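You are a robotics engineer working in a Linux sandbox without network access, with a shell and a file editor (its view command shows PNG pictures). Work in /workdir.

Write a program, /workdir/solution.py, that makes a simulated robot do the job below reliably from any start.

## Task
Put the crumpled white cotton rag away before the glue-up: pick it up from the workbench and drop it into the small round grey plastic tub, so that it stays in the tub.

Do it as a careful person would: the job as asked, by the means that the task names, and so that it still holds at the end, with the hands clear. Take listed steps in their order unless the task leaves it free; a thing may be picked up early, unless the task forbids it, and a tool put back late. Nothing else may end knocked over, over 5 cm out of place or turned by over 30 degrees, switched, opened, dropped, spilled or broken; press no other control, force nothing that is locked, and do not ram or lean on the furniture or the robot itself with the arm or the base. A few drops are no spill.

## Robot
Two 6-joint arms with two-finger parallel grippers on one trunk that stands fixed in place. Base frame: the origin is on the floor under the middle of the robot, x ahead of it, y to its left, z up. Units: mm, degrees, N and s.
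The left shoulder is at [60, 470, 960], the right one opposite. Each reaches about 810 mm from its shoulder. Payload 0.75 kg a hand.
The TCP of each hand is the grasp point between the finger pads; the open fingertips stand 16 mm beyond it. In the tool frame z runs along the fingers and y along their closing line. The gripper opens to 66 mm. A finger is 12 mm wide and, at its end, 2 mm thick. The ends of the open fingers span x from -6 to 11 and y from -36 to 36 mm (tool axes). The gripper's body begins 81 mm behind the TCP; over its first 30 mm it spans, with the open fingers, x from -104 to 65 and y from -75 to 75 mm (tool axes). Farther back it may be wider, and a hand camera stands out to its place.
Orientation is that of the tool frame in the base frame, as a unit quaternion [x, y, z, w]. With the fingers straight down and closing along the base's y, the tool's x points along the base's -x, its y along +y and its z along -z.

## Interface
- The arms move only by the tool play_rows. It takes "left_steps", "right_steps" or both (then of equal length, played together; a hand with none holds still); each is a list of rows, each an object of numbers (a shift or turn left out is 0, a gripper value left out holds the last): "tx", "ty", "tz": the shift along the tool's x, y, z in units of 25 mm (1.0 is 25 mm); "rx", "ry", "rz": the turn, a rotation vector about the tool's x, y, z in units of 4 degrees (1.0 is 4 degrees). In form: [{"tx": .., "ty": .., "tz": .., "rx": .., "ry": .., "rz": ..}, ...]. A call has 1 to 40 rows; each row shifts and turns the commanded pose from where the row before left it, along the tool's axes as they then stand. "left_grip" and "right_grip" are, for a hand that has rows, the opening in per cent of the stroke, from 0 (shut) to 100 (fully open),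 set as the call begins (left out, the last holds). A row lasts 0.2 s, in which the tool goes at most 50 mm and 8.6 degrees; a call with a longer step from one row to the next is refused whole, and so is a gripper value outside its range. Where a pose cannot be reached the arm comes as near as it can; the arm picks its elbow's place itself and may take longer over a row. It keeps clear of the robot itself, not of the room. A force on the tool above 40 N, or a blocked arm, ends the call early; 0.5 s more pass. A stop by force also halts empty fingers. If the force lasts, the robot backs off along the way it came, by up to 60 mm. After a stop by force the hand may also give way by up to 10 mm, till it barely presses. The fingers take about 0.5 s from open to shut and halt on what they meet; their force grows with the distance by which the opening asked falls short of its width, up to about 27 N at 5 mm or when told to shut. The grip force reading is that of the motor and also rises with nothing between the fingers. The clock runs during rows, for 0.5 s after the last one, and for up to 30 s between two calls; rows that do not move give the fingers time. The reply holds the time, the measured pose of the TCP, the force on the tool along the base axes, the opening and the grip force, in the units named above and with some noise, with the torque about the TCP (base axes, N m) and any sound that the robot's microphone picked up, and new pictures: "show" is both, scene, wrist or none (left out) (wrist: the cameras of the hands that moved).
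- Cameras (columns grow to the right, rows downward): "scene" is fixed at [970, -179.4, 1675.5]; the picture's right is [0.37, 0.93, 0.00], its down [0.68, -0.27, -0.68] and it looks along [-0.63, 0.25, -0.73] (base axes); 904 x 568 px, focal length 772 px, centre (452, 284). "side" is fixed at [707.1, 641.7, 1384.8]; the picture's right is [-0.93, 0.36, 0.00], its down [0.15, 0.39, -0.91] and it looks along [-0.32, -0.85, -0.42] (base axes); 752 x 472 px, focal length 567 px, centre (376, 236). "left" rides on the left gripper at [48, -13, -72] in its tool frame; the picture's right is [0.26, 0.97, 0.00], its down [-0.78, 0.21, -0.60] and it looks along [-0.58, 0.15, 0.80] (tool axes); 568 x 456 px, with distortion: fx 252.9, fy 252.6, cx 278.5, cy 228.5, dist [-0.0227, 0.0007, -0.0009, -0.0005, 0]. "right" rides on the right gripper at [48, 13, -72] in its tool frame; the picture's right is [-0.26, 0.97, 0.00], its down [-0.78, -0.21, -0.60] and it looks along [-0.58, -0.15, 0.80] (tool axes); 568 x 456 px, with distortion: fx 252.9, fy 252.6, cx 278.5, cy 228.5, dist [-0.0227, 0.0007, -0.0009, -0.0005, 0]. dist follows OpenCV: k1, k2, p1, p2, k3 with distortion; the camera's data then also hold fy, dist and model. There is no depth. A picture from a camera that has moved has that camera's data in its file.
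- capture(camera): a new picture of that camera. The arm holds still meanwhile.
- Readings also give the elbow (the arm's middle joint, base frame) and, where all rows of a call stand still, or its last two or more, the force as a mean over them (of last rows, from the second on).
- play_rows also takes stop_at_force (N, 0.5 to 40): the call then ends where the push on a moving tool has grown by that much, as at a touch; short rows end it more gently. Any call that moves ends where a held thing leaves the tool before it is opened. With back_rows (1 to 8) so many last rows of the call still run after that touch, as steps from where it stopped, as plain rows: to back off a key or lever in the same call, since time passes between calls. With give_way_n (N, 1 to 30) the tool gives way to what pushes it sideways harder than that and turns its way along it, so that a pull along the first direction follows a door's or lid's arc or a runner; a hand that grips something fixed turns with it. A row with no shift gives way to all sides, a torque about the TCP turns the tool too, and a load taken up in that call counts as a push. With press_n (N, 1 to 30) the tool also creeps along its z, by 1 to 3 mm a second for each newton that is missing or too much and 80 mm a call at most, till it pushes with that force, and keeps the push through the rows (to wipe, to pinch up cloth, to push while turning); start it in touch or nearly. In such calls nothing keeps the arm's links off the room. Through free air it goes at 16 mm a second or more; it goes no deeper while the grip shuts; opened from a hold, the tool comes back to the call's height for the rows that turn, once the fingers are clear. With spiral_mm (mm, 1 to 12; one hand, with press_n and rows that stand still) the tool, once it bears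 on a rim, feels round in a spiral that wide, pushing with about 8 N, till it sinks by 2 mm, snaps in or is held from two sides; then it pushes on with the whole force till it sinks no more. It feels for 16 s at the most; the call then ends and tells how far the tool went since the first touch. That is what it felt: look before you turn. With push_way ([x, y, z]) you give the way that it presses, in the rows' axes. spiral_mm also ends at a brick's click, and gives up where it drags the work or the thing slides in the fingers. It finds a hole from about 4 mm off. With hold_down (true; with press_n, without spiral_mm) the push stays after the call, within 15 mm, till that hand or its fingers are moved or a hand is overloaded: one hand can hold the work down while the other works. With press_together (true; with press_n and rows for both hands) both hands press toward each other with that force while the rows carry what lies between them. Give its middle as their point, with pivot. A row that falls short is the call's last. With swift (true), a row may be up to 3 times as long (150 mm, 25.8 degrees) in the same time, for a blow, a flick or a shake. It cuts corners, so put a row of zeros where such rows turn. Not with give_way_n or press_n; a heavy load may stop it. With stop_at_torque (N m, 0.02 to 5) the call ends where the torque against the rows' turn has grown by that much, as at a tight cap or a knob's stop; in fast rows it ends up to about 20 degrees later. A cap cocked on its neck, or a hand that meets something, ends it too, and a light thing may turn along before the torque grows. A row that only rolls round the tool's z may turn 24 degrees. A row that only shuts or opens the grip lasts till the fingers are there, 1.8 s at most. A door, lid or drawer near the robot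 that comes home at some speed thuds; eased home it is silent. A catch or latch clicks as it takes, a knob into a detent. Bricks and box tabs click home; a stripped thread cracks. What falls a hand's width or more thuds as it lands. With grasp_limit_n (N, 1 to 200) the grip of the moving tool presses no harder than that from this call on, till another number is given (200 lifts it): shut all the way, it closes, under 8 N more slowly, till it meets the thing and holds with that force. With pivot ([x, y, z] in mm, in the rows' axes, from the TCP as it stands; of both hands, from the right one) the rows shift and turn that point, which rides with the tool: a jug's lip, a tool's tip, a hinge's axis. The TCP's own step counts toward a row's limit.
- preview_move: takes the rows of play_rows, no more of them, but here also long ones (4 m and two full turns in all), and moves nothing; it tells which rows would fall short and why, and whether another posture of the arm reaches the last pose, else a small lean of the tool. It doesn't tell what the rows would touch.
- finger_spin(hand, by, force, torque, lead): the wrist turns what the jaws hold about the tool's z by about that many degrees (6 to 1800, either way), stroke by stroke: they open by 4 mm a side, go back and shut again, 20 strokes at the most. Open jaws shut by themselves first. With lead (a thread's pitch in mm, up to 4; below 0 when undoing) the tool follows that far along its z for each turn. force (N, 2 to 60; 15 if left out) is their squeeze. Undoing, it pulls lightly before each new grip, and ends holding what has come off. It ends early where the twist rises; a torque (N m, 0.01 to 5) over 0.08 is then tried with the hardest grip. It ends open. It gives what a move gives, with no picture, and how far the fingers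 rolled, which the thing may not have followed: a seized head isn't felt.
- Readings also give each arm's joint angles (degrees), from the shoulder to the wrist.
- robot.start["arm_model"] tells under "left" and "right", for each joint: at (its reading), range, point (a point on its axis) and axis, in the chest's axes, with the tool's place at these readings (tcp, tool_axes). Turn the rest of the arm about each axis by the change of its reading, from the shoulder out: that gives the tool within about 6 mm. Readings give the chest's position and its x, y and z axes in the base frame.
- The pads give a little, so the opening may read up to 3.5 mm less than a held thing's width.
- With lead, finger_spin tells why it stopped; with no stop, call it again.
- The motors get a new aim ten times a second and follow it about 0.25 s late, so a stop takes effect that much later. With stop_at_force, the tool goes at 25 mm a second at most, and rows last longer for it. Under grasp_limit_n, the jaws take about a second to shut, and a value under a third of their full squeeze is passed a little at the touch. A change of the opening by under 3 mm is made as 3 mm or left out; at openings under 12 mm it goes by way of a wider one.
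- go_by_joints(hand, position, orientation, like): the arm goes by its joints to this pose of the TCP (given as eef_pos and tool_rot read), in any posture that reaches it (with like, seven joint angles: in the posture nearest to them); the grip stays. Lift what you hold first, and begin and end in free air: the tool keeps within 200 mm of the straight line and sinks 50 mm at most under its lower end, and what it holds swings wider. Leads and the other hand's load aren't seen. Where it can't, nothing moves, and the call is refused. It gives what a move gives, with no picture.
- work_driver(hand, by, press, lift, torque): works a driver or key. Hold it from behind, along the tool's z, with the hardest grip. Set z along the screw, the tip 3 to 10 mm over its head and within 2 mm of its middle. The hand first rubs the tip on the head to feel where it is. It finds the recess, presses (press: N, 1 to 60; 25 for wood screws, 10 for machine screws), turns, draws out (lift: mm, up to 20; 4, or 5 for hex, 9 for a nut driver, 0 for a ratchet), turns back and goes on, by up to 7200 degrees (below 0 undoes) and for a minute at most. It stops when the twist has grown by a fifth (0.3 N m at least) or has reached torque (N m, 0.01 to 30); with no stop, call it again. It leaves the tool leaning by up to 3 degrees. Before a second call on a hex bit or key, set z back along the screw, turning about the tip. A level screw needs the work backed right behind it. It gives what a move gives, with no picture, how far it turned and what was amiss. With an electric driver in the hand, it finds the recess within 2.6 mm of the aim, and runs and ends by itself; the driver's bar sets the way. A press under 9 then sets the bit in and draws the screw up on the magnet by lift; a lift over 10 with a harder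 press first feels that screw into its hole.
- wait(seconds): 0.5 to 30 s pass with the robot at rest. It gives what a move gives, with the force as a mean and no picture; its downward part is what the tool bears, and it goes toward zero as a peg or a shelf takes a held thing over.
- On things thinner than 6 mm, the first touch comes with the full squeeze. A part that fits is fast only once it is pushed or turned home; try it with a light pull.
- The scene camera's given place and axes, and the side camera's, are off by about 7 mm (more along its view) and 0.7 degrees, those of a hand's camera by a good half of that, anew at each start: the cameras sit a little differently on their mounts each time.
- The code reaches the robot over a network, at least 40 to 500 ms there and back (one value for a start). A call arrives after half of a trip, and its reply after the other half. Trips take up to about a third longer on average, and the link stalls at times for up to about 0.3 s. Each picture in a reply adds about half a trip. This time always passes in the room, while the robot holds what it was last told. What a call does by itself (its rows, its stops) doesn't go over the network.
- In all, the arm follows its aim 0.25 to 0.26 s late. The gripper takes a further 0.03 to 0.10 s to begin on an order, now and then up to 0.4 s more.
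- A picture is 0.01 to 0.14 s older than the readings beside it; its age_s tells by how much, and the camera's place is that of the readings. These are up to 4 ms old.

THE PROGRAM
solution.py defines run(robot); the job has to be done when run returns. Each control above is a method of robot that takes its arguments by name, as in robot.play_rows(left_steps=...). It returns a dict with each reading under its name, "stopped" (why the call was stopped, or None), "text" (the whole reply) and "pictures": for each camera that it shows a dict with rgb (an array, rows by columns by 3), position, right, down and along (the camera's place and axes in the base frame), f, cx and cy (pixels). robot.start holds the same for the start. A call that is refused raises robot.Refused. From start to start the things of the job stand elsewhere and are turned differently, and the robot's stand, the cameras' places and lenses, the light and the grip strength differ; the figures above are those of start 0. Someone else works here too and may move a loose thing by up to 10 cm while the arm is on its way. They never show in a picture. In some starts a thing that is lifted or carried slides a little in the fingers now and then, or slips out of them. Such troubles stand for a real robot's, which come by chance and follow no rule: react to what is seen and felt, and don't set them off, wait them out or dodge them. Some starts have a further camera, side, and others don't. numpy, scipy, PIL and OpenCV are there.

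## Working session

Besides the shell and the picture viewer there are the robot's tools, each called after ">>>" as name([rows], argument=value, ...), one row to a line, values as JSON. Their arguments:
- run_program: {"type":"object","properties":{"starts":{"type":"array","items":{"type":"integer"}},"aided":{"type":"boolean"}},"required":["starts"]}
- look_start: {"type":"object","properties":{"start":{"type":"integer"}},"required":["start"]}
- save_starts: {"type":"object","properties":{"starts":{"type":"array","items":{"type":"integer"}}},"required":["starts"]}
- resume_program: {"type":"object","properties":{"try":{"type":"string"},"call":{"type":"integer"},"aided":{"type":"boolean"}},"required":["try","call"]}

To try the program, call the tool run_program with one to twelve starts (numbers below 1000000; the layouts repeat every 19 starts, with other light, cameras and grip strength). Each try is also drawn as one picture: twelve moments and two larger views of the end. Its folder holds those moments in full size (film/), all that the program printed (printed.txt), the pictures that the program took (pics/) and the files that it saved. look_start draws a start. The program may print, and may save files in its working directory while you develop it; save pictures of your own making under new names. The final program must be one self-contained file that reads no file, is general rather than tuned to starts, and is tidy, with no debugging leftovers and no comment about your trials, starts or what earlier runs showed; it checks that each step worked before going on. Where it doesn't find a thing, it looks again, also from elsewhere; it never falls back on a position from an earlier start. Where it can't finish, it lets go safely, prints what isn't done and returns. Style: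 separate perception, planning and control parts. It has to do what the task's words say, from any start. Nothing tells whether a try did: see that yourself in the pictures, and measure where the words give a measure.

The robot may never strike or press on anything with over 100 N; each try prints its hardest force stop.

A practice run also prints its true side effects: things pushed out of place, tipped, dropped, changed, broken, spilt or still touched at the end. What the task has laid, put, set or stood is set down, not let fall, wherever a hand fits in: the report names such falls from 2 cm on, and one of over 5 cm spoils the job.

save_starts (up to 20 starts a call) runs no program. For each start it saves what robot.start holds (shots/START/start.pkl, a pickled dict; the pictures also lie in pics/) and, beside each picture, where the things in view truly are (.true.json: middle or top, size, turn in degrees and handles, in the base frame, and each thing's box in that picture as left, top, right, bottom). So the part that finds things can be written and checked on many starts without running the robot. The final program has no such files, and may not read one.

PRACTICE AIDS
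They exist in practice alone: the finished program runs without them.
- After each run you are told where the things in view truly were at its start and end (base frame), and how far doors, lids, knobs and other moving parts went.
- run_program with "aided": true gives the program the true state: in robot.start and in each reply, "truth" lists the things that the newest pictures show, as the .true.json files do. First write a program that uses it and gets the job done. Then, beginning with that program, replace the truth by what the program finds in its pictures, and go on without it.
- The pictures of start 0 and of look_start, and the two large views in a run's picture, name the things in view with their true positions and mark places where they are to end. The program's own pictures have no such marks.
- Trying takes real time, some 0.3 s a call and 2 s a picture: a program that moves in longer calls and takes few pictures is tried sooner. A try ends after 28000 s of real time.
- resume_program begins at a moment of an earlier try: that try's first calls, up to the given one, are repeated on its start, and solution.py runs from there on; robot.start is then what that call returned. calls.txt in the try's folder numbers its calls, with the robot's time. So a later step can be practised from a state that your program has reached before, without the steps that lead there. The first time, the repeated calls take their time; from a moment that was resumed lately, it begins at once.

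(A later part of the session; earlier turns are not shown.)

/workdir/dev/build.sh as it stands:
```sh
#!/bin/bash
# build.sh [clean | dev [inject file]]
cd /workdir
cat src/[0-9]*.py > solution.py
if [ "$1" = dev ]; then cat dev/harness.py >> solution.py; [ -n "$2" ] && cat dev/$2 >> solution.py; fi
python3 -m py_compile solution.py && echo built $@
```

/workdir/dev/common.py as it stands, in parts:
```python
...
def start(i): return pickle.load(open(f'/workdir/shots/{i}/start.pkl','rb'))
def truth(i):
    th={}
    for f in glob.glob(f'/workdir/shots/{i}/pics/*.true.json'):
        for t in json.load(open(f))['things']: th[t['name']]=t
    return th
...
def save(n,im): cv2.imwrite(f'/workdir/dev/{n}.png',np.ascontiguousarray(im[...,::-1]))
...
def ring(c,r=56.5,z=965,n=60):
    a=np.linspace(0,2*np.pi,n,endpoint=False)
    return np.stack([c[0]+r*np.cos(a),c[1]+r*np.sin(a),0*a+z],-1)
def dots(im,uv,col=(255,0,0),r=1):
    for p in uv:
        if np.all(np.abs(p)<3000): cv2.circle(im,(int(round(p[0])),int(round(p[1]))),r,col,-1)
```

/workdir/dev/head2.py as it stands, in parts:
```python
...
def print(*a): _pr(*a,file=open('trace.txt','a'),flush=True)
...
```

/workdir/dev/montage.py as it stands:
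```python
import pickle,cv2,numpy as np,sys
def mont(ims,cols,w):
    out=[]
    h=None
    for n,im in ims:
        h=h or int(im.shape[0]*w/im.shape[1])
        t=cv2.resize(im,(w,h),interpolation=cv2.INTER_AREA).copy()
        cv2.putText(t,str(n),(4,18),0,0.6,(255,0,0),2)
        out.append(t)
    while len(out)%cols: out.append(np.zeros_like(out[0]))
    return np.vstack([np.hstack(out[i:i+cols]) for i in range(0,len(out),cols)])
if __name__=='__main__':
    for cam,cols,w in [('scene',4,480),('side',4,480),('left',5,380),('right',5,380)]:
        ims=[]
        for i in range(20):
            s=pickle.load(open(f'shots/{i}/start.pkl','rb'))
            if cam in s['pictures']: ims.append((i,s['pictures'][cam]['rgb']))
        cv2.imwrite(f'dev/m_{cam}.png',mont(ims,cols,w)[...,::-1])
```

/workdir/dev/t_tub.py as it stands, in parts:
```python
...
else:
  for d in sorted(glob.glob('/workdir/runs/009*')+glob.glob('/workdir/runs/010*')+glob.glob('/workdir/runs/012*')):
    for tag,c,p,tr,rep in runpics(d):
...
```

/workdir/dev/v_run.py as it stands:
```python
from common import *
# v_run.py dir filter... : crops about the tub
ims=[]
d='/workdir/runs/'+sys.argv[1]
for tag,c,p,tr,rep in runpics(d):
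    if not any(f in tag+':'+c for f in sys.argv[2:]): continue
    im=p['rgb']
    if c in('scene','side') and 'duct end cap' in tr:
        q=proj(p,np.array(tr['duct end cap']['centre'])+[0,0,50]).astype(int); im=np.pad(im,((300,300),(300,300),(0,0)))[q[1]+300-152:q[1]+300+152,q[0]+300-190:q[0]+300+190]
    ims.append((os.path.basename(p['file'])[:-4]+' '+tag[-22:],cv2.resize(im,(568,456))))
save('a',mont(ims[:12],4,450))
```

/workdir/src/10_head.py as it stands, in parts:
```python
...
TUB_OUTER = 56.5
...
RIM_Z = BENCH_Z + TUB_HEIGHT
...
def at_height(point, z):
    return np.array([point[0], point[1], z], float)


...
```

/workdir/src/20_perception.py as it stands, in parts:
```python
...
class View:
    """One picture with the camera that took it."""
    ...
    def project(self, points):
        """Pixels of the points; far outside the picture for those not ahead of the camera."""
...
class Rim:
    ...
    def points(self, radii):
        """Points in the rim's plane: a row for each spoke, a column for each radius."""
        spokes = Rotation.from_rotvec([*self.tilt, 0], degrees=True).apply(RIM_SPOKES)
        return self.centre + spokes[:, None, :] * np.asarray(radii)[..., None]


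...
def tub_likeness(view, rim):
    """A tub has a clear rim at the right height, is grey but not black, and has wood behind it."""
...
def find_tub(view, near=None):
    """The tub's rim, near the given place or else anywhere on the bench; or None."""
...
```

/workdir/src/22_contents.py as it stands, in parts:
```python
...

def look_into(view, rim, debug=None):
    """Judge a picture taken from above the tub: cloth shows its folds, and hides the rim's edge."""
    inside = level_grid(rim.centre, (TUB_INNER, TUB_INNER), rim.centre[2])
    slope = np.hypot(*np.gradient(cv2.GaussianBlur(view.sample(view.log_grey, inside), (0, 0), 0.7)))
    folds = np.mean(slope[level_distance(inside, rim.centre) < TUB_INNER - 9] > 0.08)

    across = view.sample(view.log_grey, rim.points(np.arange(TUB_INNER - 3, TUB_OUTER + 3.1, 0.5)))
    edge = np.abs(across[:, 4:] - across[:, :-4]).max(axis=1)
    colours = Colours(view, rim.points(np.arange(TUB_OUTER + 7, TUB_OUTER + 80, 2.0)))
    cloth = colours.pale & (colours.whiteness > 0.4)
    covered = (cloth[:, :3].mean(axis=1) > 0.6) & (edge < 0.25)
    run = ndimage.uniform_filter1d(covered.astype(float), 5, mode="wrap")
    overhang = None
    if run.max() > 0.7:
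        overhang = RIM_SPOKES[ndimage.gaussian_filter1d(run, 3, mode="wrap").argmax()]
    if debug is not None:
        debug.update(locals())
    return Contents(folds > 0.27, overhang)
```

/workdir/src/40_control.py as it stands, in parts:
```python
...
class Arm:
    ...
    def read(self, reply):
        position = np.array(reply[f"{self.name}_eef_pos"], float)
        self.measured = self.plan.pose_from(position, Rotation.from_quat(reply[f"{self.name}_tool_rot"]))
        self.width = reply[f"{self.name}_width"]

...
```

```bash
cd /workdir/dev; cat > t_v.py <<'E'
from common import *
exec(''.join(open(f).read() for f in sorted(glob.glob('/workdir/src/[12]*.py'))))
ims=[]; Q=[]
for i in range(100):
    p=start(i)['pictures']['scene']; v=View('scene',p); t=at_height(truth(i)['duct end cap']['centre'],RIM_Z); r=find_tub(v,t)
    Q.append((tub_likeness(v,r),i,p,v,r,t))
Q.sort(key=lambda x:x[0])
for q,i,p,v,r,t in Q[:10]:
    k=5; im=cv2.resize(p['rgb'],None,fx=k,fy=k,interpolation=cv2.INTER_CUBIC)
    dots(im,v.project(r.points([TUB_OUTER]))[:,0]*k+2,(255,0,255),2)
    dots(im,v.project(ring(t))*k+2,(0,255,0),1)
    c=(v.project(t)*k).astype(int); im=np.pad(im,((400,400),(400,400),(0,0)))[c[1]+400-300:c[1]+400+400,c[0]+400-350:c[0]+400+350]
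    ims.append((f'{i} {q:.2f}',im))
save('a',mont(ims,5,360))
E
python3 t_v.py
```

```text
(no output)
```

View /workdir/dev/a.png

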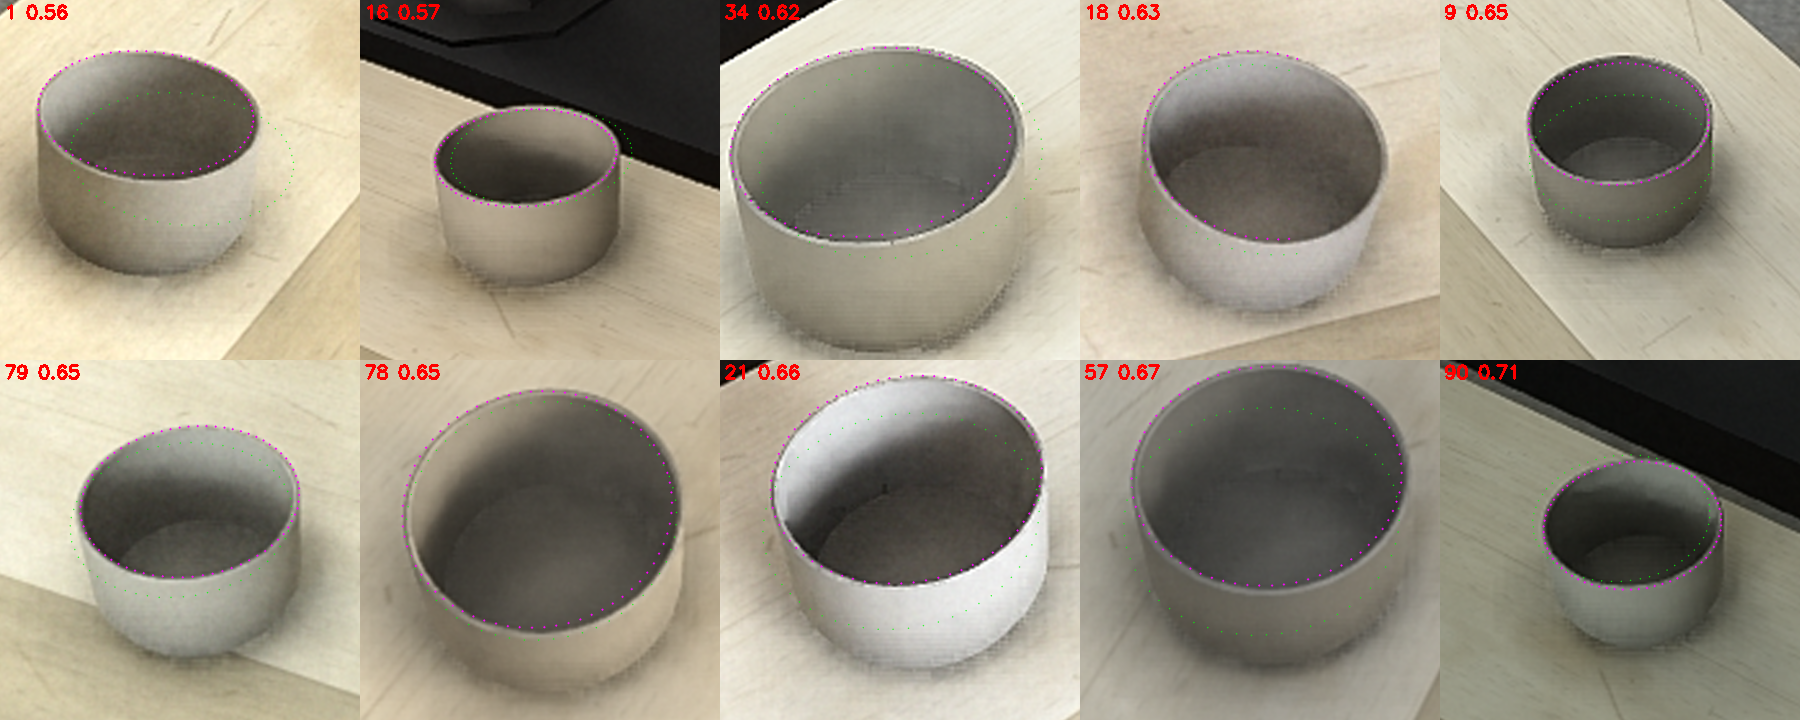

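```bash
cd /workdir; dev/build.sh dev; cat > dev/sumry.py <<'E'
from common import *
import re
for d in sorted(sum([glob.glob('/workdir/runs/'+p) for p in sys.argv[1:]],[])):
    T=open(d+'/trace.txt').read().split('\n')
    ins=[l for l in T if 'inspect/follow_tub' in l and 'cap scene' in l]
    look=[re.sub(r'np\.|array|Contents|_','',l.split('->')[1]) for l in T if 'look_into' in l]
    F=max([np.linalg.norm([float(x) for x in re.search(r'F \[(.*?)\]',l).group(1).split()]) for l in T if ' F [' in l])
    def fmt(l):
        m=re.search(r'rag \[(.*?)\] top (\S+) tub \[(.*?)\] corners (.*)',l)
        if not m: return ''
        r=np.array(eval(m.group(1))); t=np.array(eval(m.group(3)))
        return f"d {np.hypot(*(r[:2]-t)):.0f} z {r[2]:.0f} top {m.group(2)} {m.group(4)}"
    print(d.split('/')[-1],'F %.0f'%F,[l[11:70] for l in T if l.startswith('!!')])
    for a,b in zip(ins,look+['']*9): print('     ',fmt(a),b[:60])
E
```

```text
built dev
```

>>> run_program(starts=[120,121,122,123,124,125,126,127,128,129,130,131], aided=true)

```text
start 120: the program ran to its end; ended at 66 s after 34 calls; force stops 0; side effects: none; picture: runs/013_start120/film.png
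truly, at the start (base frame, mm): cotton rag middle [684.0, 67.0, 910.0], its own corners [[767.0, 48.0, 901.0], [660.0, 5.0, 901.0], [625.0, 12.0, 903.0], [651.0, 103.0, 901.0]], 44% lying open; duct end cap middle [583.0, -62.0, 933.0], turned -98.0 degrees; tape measure middle [600.0, -350.0, 933.0], turned -140.0 degrees
truly, at the end (base frame, mm): cotton rag middle [591.0, -60.0, 927.0], its own corners [[620.0, -83.0, 905.0], [569.0, -91.0, 905.0], [540.0, -85.0, 910.0], [556.0, -24.0, 934.0]], 25% lying open; duct end cap middle [583.0, -62.0, 933.0], turned -98.0 degrees; tape measure middle [600.0, -350.0, 933.0], turned -140.0 degrees
The rag lies in the tub.

start 121: the program ran to its end; ended at 68 s after 35 calls; force stops 0; side effects: none; picture: runs/013_start121/film.png
truly, at the start (base frame, mm): cotton rag middle [684.0, 167.0, 910.0], its own corners [[767.0, 148.0, 901.0], [660.0, 105.0, 901.0], [625.0, 112.0, 903.0], [651.0, 203.0, 901.0]], 44% lying open; duct end cap middle [437.0, -113.0, 933.0], turned -30.0 degrees; tape measure middle [600.0, -250.0, 933.0], turned -140.0 degrees
truly, at the end (base frame, mm): cotton rag middle [444.0, -116.0, 927.0], its own corners [[484.0, -121.0, 905.0], [413.0, -102.0, 909.0], [392.0, -92.0, 942.0], [443.0, -89.0, 917.0]], 22% lying open; duct end cap middle [437.0, -113.0, 933.0], turned -30.0 degrees; tape measure middle [600.0, -250.0, 933.0], turned -140.0 degrees
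The rag lies in the tub.

start 122: the program ran to its end; ended at 61 s after 30 calls; force stops 0; side effects: none; picture: runs/013_start122/film.png
truly, at the start (base frame, mm): cotton rag middle [684.0, 117.0, 910.0], its own corners [[767.0, 98.0, 901.0], [660.0, 56.0, 901.0], [625.0, 63.0, 903.0], [651.0, 153.0, 901.0]], 44% lying open; duct end cap middle [469.0, -97.0, 933.0], turned -160.0 degrees; tape measure middle [600.0, -300.0, 933.0], turned -140.0 degrees
truly, at the end (base frame, mm): cotton rag middle [476.0, -92.0, 919.0], its own corners [[484.0, -114.0, 905.0], [429.0, -115.0, 905.0], [419.0, -107.0, 922.0], [468.0, -49.0, 929.0]], 28% lying open; duct end cap middle [469.0, -97.0, 933.0], turned -160.0 degrees; tape measure middle [600.0, -300.0, 933.0], turned -140.0 degrees
The rag lies in the tub.

start 123: the program ran to its end; ended at 64 s after 31 calls; force stops 0; side effects: none; picture: runs/013_start123/film.png
truly, at the start (base frame, mm): cotton rag middle [734.0, 167.0, 910.0], its own corners [[817.0, 148.0, 901.0], [710.0, 105.0, 901.0], [675.0, 112.0, 903.0], [701.0, 203.0, 901.0]], 44% lying open; duct end cap middle [508.0, -5.0, 933.0], turned 105.0 degrees
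truly, at the end (base frame, mm): cotton rag middle [510.0, -9.0, 919.0], its own corners [[488.0, -42.0, 905.0], [500.0, -36.0, 908.0], [465.0, -31.0, 910.0], [503.0, 36.0, 911.0]], 28% lying open; duct end cap middle [508.0, -5.0, 933.0], turned 105.0 degrees
The rag lies in the tub.

start 124: the program ran to its end; ended at 219 s after 154 calls; force stops 0; side effects: none; picture: runs/013_start124/film.png
truly, at the start (base frame, mm): cotton rag middle [734.0, 167.0, 910.0], its own corners [[817.0, 148.0, 901.0], [710.0, 106.0, 901.0], [675.0, 113.0, 903.0], [701.0, 203.0, 901.0]], 44% lying open; duct end cap middle [531.0, -47.0, 933.0], turned 157.0 degrees; glue brush middle [650.0, -570.0, 993.0], turned 179.0 degrees; beech tenon middle [638.0, -456.0, 906.0], turned -46.0 degrees; beech tenon middle [638.0, -496.0, 906.0], turned 12.0 degrees; beech tenon middle [638.0, -423.0, 906.0], turned 93.0 degrees; beech tenon middle [638.0, -529.0, 906.0], turned -27.0 degrees; brush tin middle [650.0, -590.0, 945.0], turned -180.0 degrees
truly, at the end (base frame, mm): cotton rag middle [734.0, 167.0, 910.0], its own corners [[817.0, 148.0, 901.0], [710.0, 106.0, 901.0], [675.0, 113.0, 903.0], [701.0, 203.0, 901.0]], 44% lying open; duct end cap middle [531.0, -47.0, 933.0], turned 157.0 degrees; glue brush middle [650.0, -570.0, 993.0], turned 179.0 degrees; beech tenon middle [638.0, -456.0, 906.0], turned -46.0 degrees; beech tenon middle [638.0, -496.0, 906.0], turned 12.0 degrees; beech tenon middle [638.0, -423.0, 906.0], turned 93.0 degrees; beech tenon middle [638.0, -529.0, 906.0], turned -27.0 degrees; brush tin middle [650.0, -590.0, 945.0], turned -180.0 degrees
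Setback: the rag was not where the hand looked.
Setback: the rag was not where the hand looked.
Setback: the rag was not where the hand looked.
Setback: the rag was not where the hand looked.
Setback: the rag was not where the hand looked.
Setback: the rag was not where the hand looked.
Setback: the rag was not where the hand looked.
Setback: the rag was not where the hand looked.
Setback: the rag was not where the hand looked.
Setback: the rag was not where the hand looked.
Setback: the rag was not where the hand looked.
Setback: the rag was not where the hand looked.
Setback: the rag was not where the hand looked.
Setback: the rag was not where the hand looked.
Setback: the rag was not where the hand looked.
Setback: the rag was not where the hand looked.
Not done: the rag is not known to be in the tub, as there were too many setbacks.

start 125: the program ran to its end; ended at 74 s after 31 calls; force stops 0; side effects: none; picture: runs/013_start125/film.png
truly, at the start (base frame, mm): cotton rag middle [684.0, 217.0, 910.0], its own corners [[767.0, 198.0, 901.0], [660.0, 156.0, 901.0], [625.0, 163.0, 903.0], [651.0, 253.0, 901.0]], 44% lying open; duct end cap middle [463.0, -32.0, 933.0], turned -91.0 degrees; glue brush middle [600.0, -520.0, 993.0], turned 179.0 degrees; brush tin middle [600.0, -540.0, 945.0], turned -180.0 degrees; beech tenon middle [588.0, -479.0, 906.0], turned -27.0 degrees; beech tenon middle [588.0, -446.0, 906.0], turned 12.0 degrees; beech tenon middle [588.0, -406.0, 906.0], turned -46.0 degrees; beech tenon middle [588.0, -373.0, 906.0], turned 93.0 degrees; glue dish middle [605.0, -645.0, 916.0], turned 180.0 degrees
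truly, at the end (base frame, mm): cotton rag middle [472.0, -43.0, 920.0], its own corners [[430.0, -16.0, 905.0], [454.0, -28.0, 905.0], [437.0, -30.0, 905.0], [471.0, -25.0, 934.0]], 26% lying open; duct end cap middle [463.0, -32.0, 933.0], turned -91.0 degrees; glue brush middle [600.0, -520.0, 993.0], turned 179.0 degrees; brush tin middle [600.0, -540.0, 945.0], turned -180.0 degrees; beech tenon middle [588.0, -479.0, 906.0], turned -27.0 degrees; beech tenon middle [588.0, -446.0, 906.0], turned 12.0 degrees; beech tenon middle [588.0, -406.0, 906.0], turned -46.0 degrees; beech tenon middle [588.0, -373.0, 906.0], turned 93.0 degrees; glue dish middle [605.0, -645.0, 916.0], turned 180.0 degrees; glue bottle middle [600.0, -745.0, 979.0], turned -110.0 degrees
The rag lies in the tub.

start 126: the program ran to its end; ended at 64 s after 31 calls; force stops 0; side effects: none; picture: runs/013_start126/film.png
truly, at the start (base frame, mm): cotton rag middle [684.0, 117.0, 910.0], its own corners [[767.0, 98.0, 901.0], [660.0, 56.0, 901.0], [625.0, 63.0, 903.0], [651.0, 153.0, 901.0]], 44% lying open; duct end cap middle [468.0, -50.0, 933.0], turned 87.0 degrees; tape measure middle [600.0, -300.0, 933.0], turned -140.0 degrees
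truly, at the end (base frame, mm): cotton rag middle [462.0, -52.0, 921.0], its own corners [[486.0, -73.0, 905.0], [445.0, -89.0, 910.0], [425.0, -76.0, 910.0], [468.0, 1.0, 913.0]], 26% lying open; duct end cap middle [468.0, -50.0, 933.0], turned 87.0 degrees; tape measure middle [600.0, -300.0, 933.0], turned -140.0 degrees
The rag lies in the tub.

start 127: the program ran to its end; ended at 69 s after 35 calls; force stops 0; side effects: none; picture: runs/013_start127/film.png
truly, at the start (base frame, mm): cotton rag middle [734.0, 167.0, 910.0], its own corners [[817.0, 148.0, 901.0], [710.0, 106.0, 901.0], [675.0, 113.0, 903.0], [701.0, 203.0, 901.0]], 44% lying open; duct end cap middle [501.0, -116.0, 933.0], turned -178.0 degrees
truly, at the end (base frame, mm): cotton rag middle [518.0, -124.0, 929.0], its own corners [[535.0, -153.0, 934.0], [487.0, -161.0, 905.0], [457.0, -143.0, 912.0], [528.0, -83.0, 907.0]], 24% lying open; duct end cap middle [501.0, -116.0, 933.0], turned -178.0 degrees
The rag lies in the tub.

start 128: the program ran to its end; ended at 67 s after 31 calls; force stops 0; side effects: none; picture: runs/013_start128/film.png
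truly, at the start (base frame, mm): cotton rag middle [684.0, 167.0, 910.0], its own corners [[767.0, 148.0, 901.0], [660.0, 106.0, 901.0], [625.0, 113.0, 903.0], [651.0, 203.0, 901.0]], 44% lying open; duct end cap middle [397.0, -52.0, 933.0], turned -160.0 degrees; glue brush middle [600.0, -570.0, 993.0], turned 179.0 degrees; beech tenon middle [588.0, -456.0, 906.0], turned -46.0 degrees; beech tenon middle [588.0, -496.0, 906.0], turned 12.0 degrees; beech tenon middle [588.0, -423.0, 906.0], turned 93.0 degrees; beech tenon middle [588.0, -529.0, 906.0], turned -27.0 degrees; brush tin middle [600.0, -590.0, 945.0], turned -180.0 degrees; tape measure middle [600.0, -250.0, 933.0], turned -140.0 degrees
truly, at the end (base frame, mm): cotton rag middle [396.0, -42.0, 919.0], its own corners [[404.0, -100.0, 905.0], [362.0, -78.0, 906.0], [348.0, -70.0, 922.0], [383.0, -3.0, 912.0]], 30% lying open; duct end cap middle [397.0, -52.0, 933.0], turned -160.0 degrees; glue brush middle [600.0, -570.0, 993.0], turned 179.0 degrees; beech tenon middle [588.0, -456.0, 906.0], turned -46.0 degrees; beech tenon middle [588.0, -496.0, 906.0], turned 12.0 degrees; beech tenon middle [588.0, -423.0, 906.0], turned 93.0 degrees; beech tenon middle [588.0, -529.0, 906.0], turned -27.0 degrees; brush tin middle [600.0, -590.0, 945.0], turned -180.0 degrees; tape measure middle [600.0, -250.0, 933.0], turned -140.0 degrees
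The rag lies in the tub.

start 129: the program ran to its end; ended at 67 s after 31 calls; force stops 0; side effects: none; picture: runs/013_start129/film.png
truly, at the start (base frame, mm): cotton rag middle [684.0, 167.0, 910.0], its own corners [[767.0, 148.0, 901.0], [660.0, 105.0, 901.0], [625.0, 112.0, 903.0], [651.0, 203.0, 901.0]], 44% lying open; duct end cap middle [446.0, -104.0, 933.0], turned 50.0 degrees; tape measure middle [600.0, -250.0, 933.0], turned -140.0 degrees
truly, at the end (base frame, mm): cotton rag middle [447.0, -101.0, 920.0], its own corners [[446.0, -152.0, 905.0], [429.0, -138.0, 905.0], [402.0, -123.0, 905.0], [438.0, -55.0, 909.0]], 30% lying open; duct end cap middle [446.0, -104.0, 933.0], turned 50.0 degrees; tape measure middle [600.0, -250.0, 933.0], turned -140.0 degrees
The rag lies in the tub.

start 130: the program ran to its end; ended at 72 s after 31 calls; force stops 0; side effects: none; picture: runs/013_start130/film.png
truly, at the start (base frame, mm): cotton rag middle [684.0, 67.0, 910.0], its own corners [[767.0, 48.0, 901.0], [660.0, 6.0, 901.0], [625.0, 13.0, 903.0], [651.0, 103.0, 901.0]], 44% lying open; duct end cap middle [408.0, -145.0, 933.0], turned 39.0 degrees
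truly, at the end (base frame, mm): cotton rag middle [404.0, -153.0, 917.0], its own corners [[398.0, -189.0, 905.0], [400.0, -194.0, 911.0], [379.0, -188.0, 927.0], [393.0, -97.0, 912.0]], 31% lying open; duct end cap middle [408.0, -145.0, 933.0], turned 39.0 degrees
The rag lies in the tub.

start 131: the program ran to its end; ended at 216 s after 100 calls; force stops 0; side effects: none; picture: runs/013_start131/film.png
truly, at the start (base frame, mm): cotton rag middle [684.0, 217.0, 910.0], its own corners [[767.0, 198.0, 901.0], [660.0, 156.0, 901.0], [625.0, 163.0, 903.0], [651.0, 253.0, 901.0]], 44% lying open; duct end cap middle [539.0, -76.0, 933.0], turned 85.0 degrees; glue brush middle [600.0, -520.0, 993.0], turned 179.0 degrees; brush tin middle [600.0, -540.0, 945.0], turned -180.0 degrees; beech tenon middle [588.0, -479.0, 906.0], turned -27.0 degrees; beech tenon middle [588.0, -446.0, 906.0], turned 12.0 degrees; beech tenon middle [588.0, -406.0, 906.0], turned -46.0 degrees; beech tenon middle [588.0, -373.0, 906.0], turned 93.0 degrees; glue bottle cap middle [600.0, -745.0, 1053.0], turned -110.0 degrees; glue dish middle [605.0, -645.0, 916.0], turned 180.0 degrees; glue bottle middle [600.0, -745.0, 979.0], turned -110.0 degrees
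truly, at the end (base frame, mm): cotton rag middle [529.0, -98.0, 929.0], its own corners [[589.0, -117.0, 942.0], [521.0, -107.0, 905.0], [464.0, -99.0, 912.0], [497.0, -51.0, 912.0]], 32% lying open; duct end cap middle [514.0, -98.0, 933.0], turned 94.0 degrees; glue brush middle [600.0, -520.0, 993.0], turned 179.0 degrees; brush tin middle [600.0, -540.0, 945.0], turned -180.0 degrees; beech tenon middle [588.0, -479.0, 906.0], turned -27.0 degrees; beech tenon middle [588.0, -446.0, 906.0], turned 12.0 degrees; beech tenon middle [588.0, -406.0, 906.0], turned -46.0 degrees; beech tenon middle [588.0, -373.0, 906.0], turned 93.0 degrees; glue bottle cap middle [600.0, -745.0, 1053.0], turned -110.0 degrees; glue dish middle [605.0, -645.0, 916.0], turned 180.0 degrees; glue bottle middle [600.0, -745.0, 979.0], turned -110.0 degrees
Setback: the fingers came up empty.
Setback: the fingers came up empty.
Not quite done: a flap of the rag still lies over the tub's rim.
```

```bash
cd /workdir; (cd dev; python3 sumry.py '013*'); cut -c1-200 runs/013_start124/trace.txt | sed 's/TRUE.*//' | head -60; cd dev; python3 v_run.py 013_start124 'close_look_at_rag:left' 'start:scene' 'start:left'
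```

```text
013_start120 F 32 []
      d 8 z 927 top 959.0 [(43, 905), (32, 905), (49, 910), (47, 934)]  (filled=True, overhang=None)
013_start121 F 31 []
      d 8 z 927 top 972.0 [(48, 905), (26, 909), (50, 942), (25, 917)]  (filled=True, overhang=None)
013_start122 F 30 []
      d 9 z 919 top 943.0 [(23, 905), (44, 905), (51, 922), (48, 929)]  (filled=True, overhang=None)
013_start123 F 33 []
      d 4 z 919 top 951.0 [(42, 905), (32, 908), (50, 910), (41, 911)]  (filled=True, overhang=None)
013_start124 F 33 ['the rag was not where the hand looked', 'the rag was not where the hand looked', 'the rag was not where the hand looked', 'the rag was not where the hand looked', 'the rag was not where the hand looked', 'the rag was not where the hand looked', 'the rag was not where the hand looked', 'the rag was not where the hand looked', 'the rag was not where the hand looked', 'the rag was not where the hand looked', 'the rag was not where the hand looked', 'the rag was not where the hand looked', 'the rag was not where the hand looked', 'the rag was not where the hand looked', 'the rag was not where the hand looked', 'the rag was not where the hand looked']
013_start125 F 31 []
      d 14 z 920 top 960.0 [(37, 905), (10, 905), (26, 905), (11, 934)]  (filled=True, overhang=None)
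013_start126 F 30 []
      d 6 z 921 top 957.0 [(29, 905), (45, 910), (50, 910), (51, 913)]  (filled=True, overhang=None)
013_start127 F 33 []
      d 19 z 929 top 972.0 [(50, 934), (47, 905), (52, 912), (43, 907)]  (filled=True, overhang=None)
013_start128 F 27 []
      d 10 z 919 top 954.0 [(49, 905), (44, 906), (52, 922), (51, 912)]  (filled=True, overhang=None)
013_start129 F 28 []
      d 3 z 920 top 949.0 [(48, 905), (38, 905), (48, 905), (50, 909)]  (filled=True, overhang=None)
013_start130 F 33 []
      d 9 z 917 top 948.0 [(45, 905), (50, 911), (52, 927), (50, 912)]  (filled=True, overhang=None)
013_start131 F 33 ['the fingers came up empty', 'the fingers came up empty']
      d 6 z 927 top 972.0 [(83, 969), (17, 905), (44, 965), (51, 915)]  (filled=True, overhang=([ 0.76604444, -0.64278761,  0.     
      d 7 z 926 top 972.0 [(82, 970), (18, 906), (46, 964), (51, 916)]  (filled=True, overhang=([ 0.76604444, -0.64278761,  0.     
      d 7 z 926 top 971.0 [(81, 970), (18, 906), (49, 962), (51, 916)]  (filled=True, overhang=([ 0.81915204, -0.57357644,  0.     
      d 14 z 925 top 970.0 [(84, 965), (22, 905), (51, 926), (47, 906)]  (filled=True, overhang=([ 0.8660254, -0.5      ,  0.       
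      d 15 z 929 top 972.0 [(77, 942), (11, 905), (50, 912), (50, 912)]  (filled=True, overhang=([ 0.96592583, -0.25881905,  0.     
start 
   cap scene search_tub/views_from_everywhere 
       find_tub scene -> [535. -54. 965.] tilt [0.1 0. ] seen 0.90
   cap scene search_rag/views_from_everywhere 
       find_tub scene -> [535. -54. 965.] tilt [0.1 0. ] seen 0.90
       find_rags scene -> ['[725. 150. 915.] area 10172 score 1.00']
r 11 pick_from_bench/aim/close_look_at_tub/stand_by t 4.2 cmd [ 362. -206. 1130.] err [ 1. -1. -2.] ang [0, 0, 0] st 546 F [-15. -13. -15.] w 66.0  
l 21 pick_from_bench/aim/close_look_at_tub t 9.1 cmd [ 4.870e+02 -1.000e+00  1.045e+03] err [-2. -2.  8.] ang [42, 0, 0] st 554 F [ 3. -5.  7.] w 66.0  
   cap left pick_from_bench/aim/close_look_at_tub 
       find_tub left -> [530. -36. 958.] tilt [-1.5  2.5] seen 0.88
   cap scene pick_from_bench/aim/learn_correction 
       find_tub scene -> [535. -54. 965.] tilt [0.1 0. ] seen 0.91
   cap side pick_from_bench/aim/learn_correction 
       find_tub side -> [537. -46. 965.] tilt [0. 0.] seen 0.59
   cap right pick_from_bench/aim/learn_correction 
       find_tub right -> [536. -52. 950.] tilt [-1.3 -0.8] seen 0.99
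l 6 pick_from_bench/close_look_at_rag/rise t 13.3 cmd [ 4.87e+02 -1.00e+00  1.15e+03] err [  5.  -5. -25.] ang [51, 0, 0] st 575 F [ -4.   3. -10.] w 66.0  
l 17 pick_from_bench/close_look_at_rag t 17.6 cmd [ 657.  183. 1005.] err [-2. -2. -2.] ang [40, 0, 0] st 570 F [-25.  11.  -6.] w 66.0  
   cap scene pick_from_bench/close_look_at_rag/follow_tub 
       find_tub scene -> [535. -54. 965.] tilt [0.1 0. ] seen 0.91
   cap left pick_from_bench/close_look_at_rag 
       find_tub left -> None
       find_rags left -> ['[798.  -8. 915.] area 9220 score 0.56', '[705. 179. 915.] area 9372 score 0.52']
l 8 pick_from_bench/close_look_at_rag/rise t 20.6 cmd [ 657.  183. 1150.] err [  6.  -0. -29.] ang [58, 0, 0] st 575 F [-1. -1. -6.] w 66.0  
l 10 pick_from_bench/close_look_at_rag t 23.4 cmd [ 672.   73. 1005.] err [-3.  0.  3.] ang [59, 0, 0] st 577 F [-12.   6.   1.] w 66.0  
   cap scene pick_from_bench/close_look_at_rag/follow_tub 
       find_tub scene -> [535. -54. 965.] tilt [0.1 0. ] seen 0.92
   cap left pick_from_bench/close_look_at_rag 
       find_tub left -> None
       find_rags left -> []
!! SETBACK the rag was not where the hand looked
l 8 rise t 26.5 cmd [ 640.   94. 1150.] err [  5.  -2. -31.] ang [64, 0, 0] st 582 F [ -3.   2. -10.] w 66.0  
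   cap scene search_rag/views_from_everywhere 
       find_tub scene -> [535. -54. 965.] tilt [0.1 0. ] seen 0.90
       find_rags scene -> ['[725. 150. 915.] area 10248 score 1.00']
l 10 pick_from_bench/close_look_at_rag t 29.7 cmd [ 657.  183. 1005.] err [-1. -3.  4.] ang [40, 0, 0] st 569 F [-10.   4.  -1.] w 66.0  
   cap scene pick_from_bench/close_look_at_rag/follow_tub 
       find_tub scene -> [535. -54. 965.] tilt [0.1 0. ] seen 0.91
   cap left pick_from_bench/close_look_at_rag 
       find_tub left -> None
       find_rags left -> ['[801. -10. 915.] area 8596 score 0.55', '[707. 178. 915.] area 9392 score 0.52']
l 8 pick_from_bench/close_look_at_rag/rise t 32.8 cmd [ 657.  183. 1150.] err [  5.  -2. -32.] ang [58, 0, 0] st 575 F [-2.  0. -8.] w 66.0  
l 10 pick_from_bench/close_look_at_rag t 35.5 cmd [ 670.   75. 1005.] err [0. 3. 2.] ang [60, 0, 0] st 573 F [-13.   8.   2.] w 66.0  
   cap scene pick_from_bench/close_look_at_rag/follow_tub 
       find_tub scene -> [535. -54. 965.] tilt [0.1 0. ] seen 0.93
   cap left pick_from_bench/close_look_at_rag 
       find_tub left -> None
       find_rags left -> []
!! SETBACK the rag was not where the hand looked
l 8 rise t 38.6 cmd [ 640.   94. 1150.] err [  6.  -2. -29.] ang [64, 0, 0] st 582 F [ -3.   1. -10.] w 66.0  
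   cap scene search_rag/views_from_everywhere 
       find_tub scene -> [535. -54. 965.] tilt [0.1 0. ] seen 0.91
       find_rags scene -> ['[725. 150. 915.] area 10260 score 1.00']
l 10 pick_from_bench/close_look_at_rag t 41.9 cmd [ 657.  183. 1005.] err [-1. -2.  1.] ang [40, 0, 0] st 569 F [-26.  13.  -7.] w 66.0  
   cap scene pick_from_bench/close_look_at_rag/follow_tub 
       find_tub scene -> [535. -54. 965.] tilt [0.1 0. ] seen 0.90
   cap left pick_from_bench/close_look_at_rag 
       find_tub left -> None
       find_rags left -> ['[801. -10. 915.] area 8776 score 0.54', '[706. 178. 915.] area 9332 score 0.52']
l 8 pick_from_bench/close_look_at_rag/rise t 44.8 cmd [ 657.  183. 1150.] err [  7.  -3. -29.] ang [58, 0, 0] st 575 F [-1. -1. -8.] w 66.0  
```

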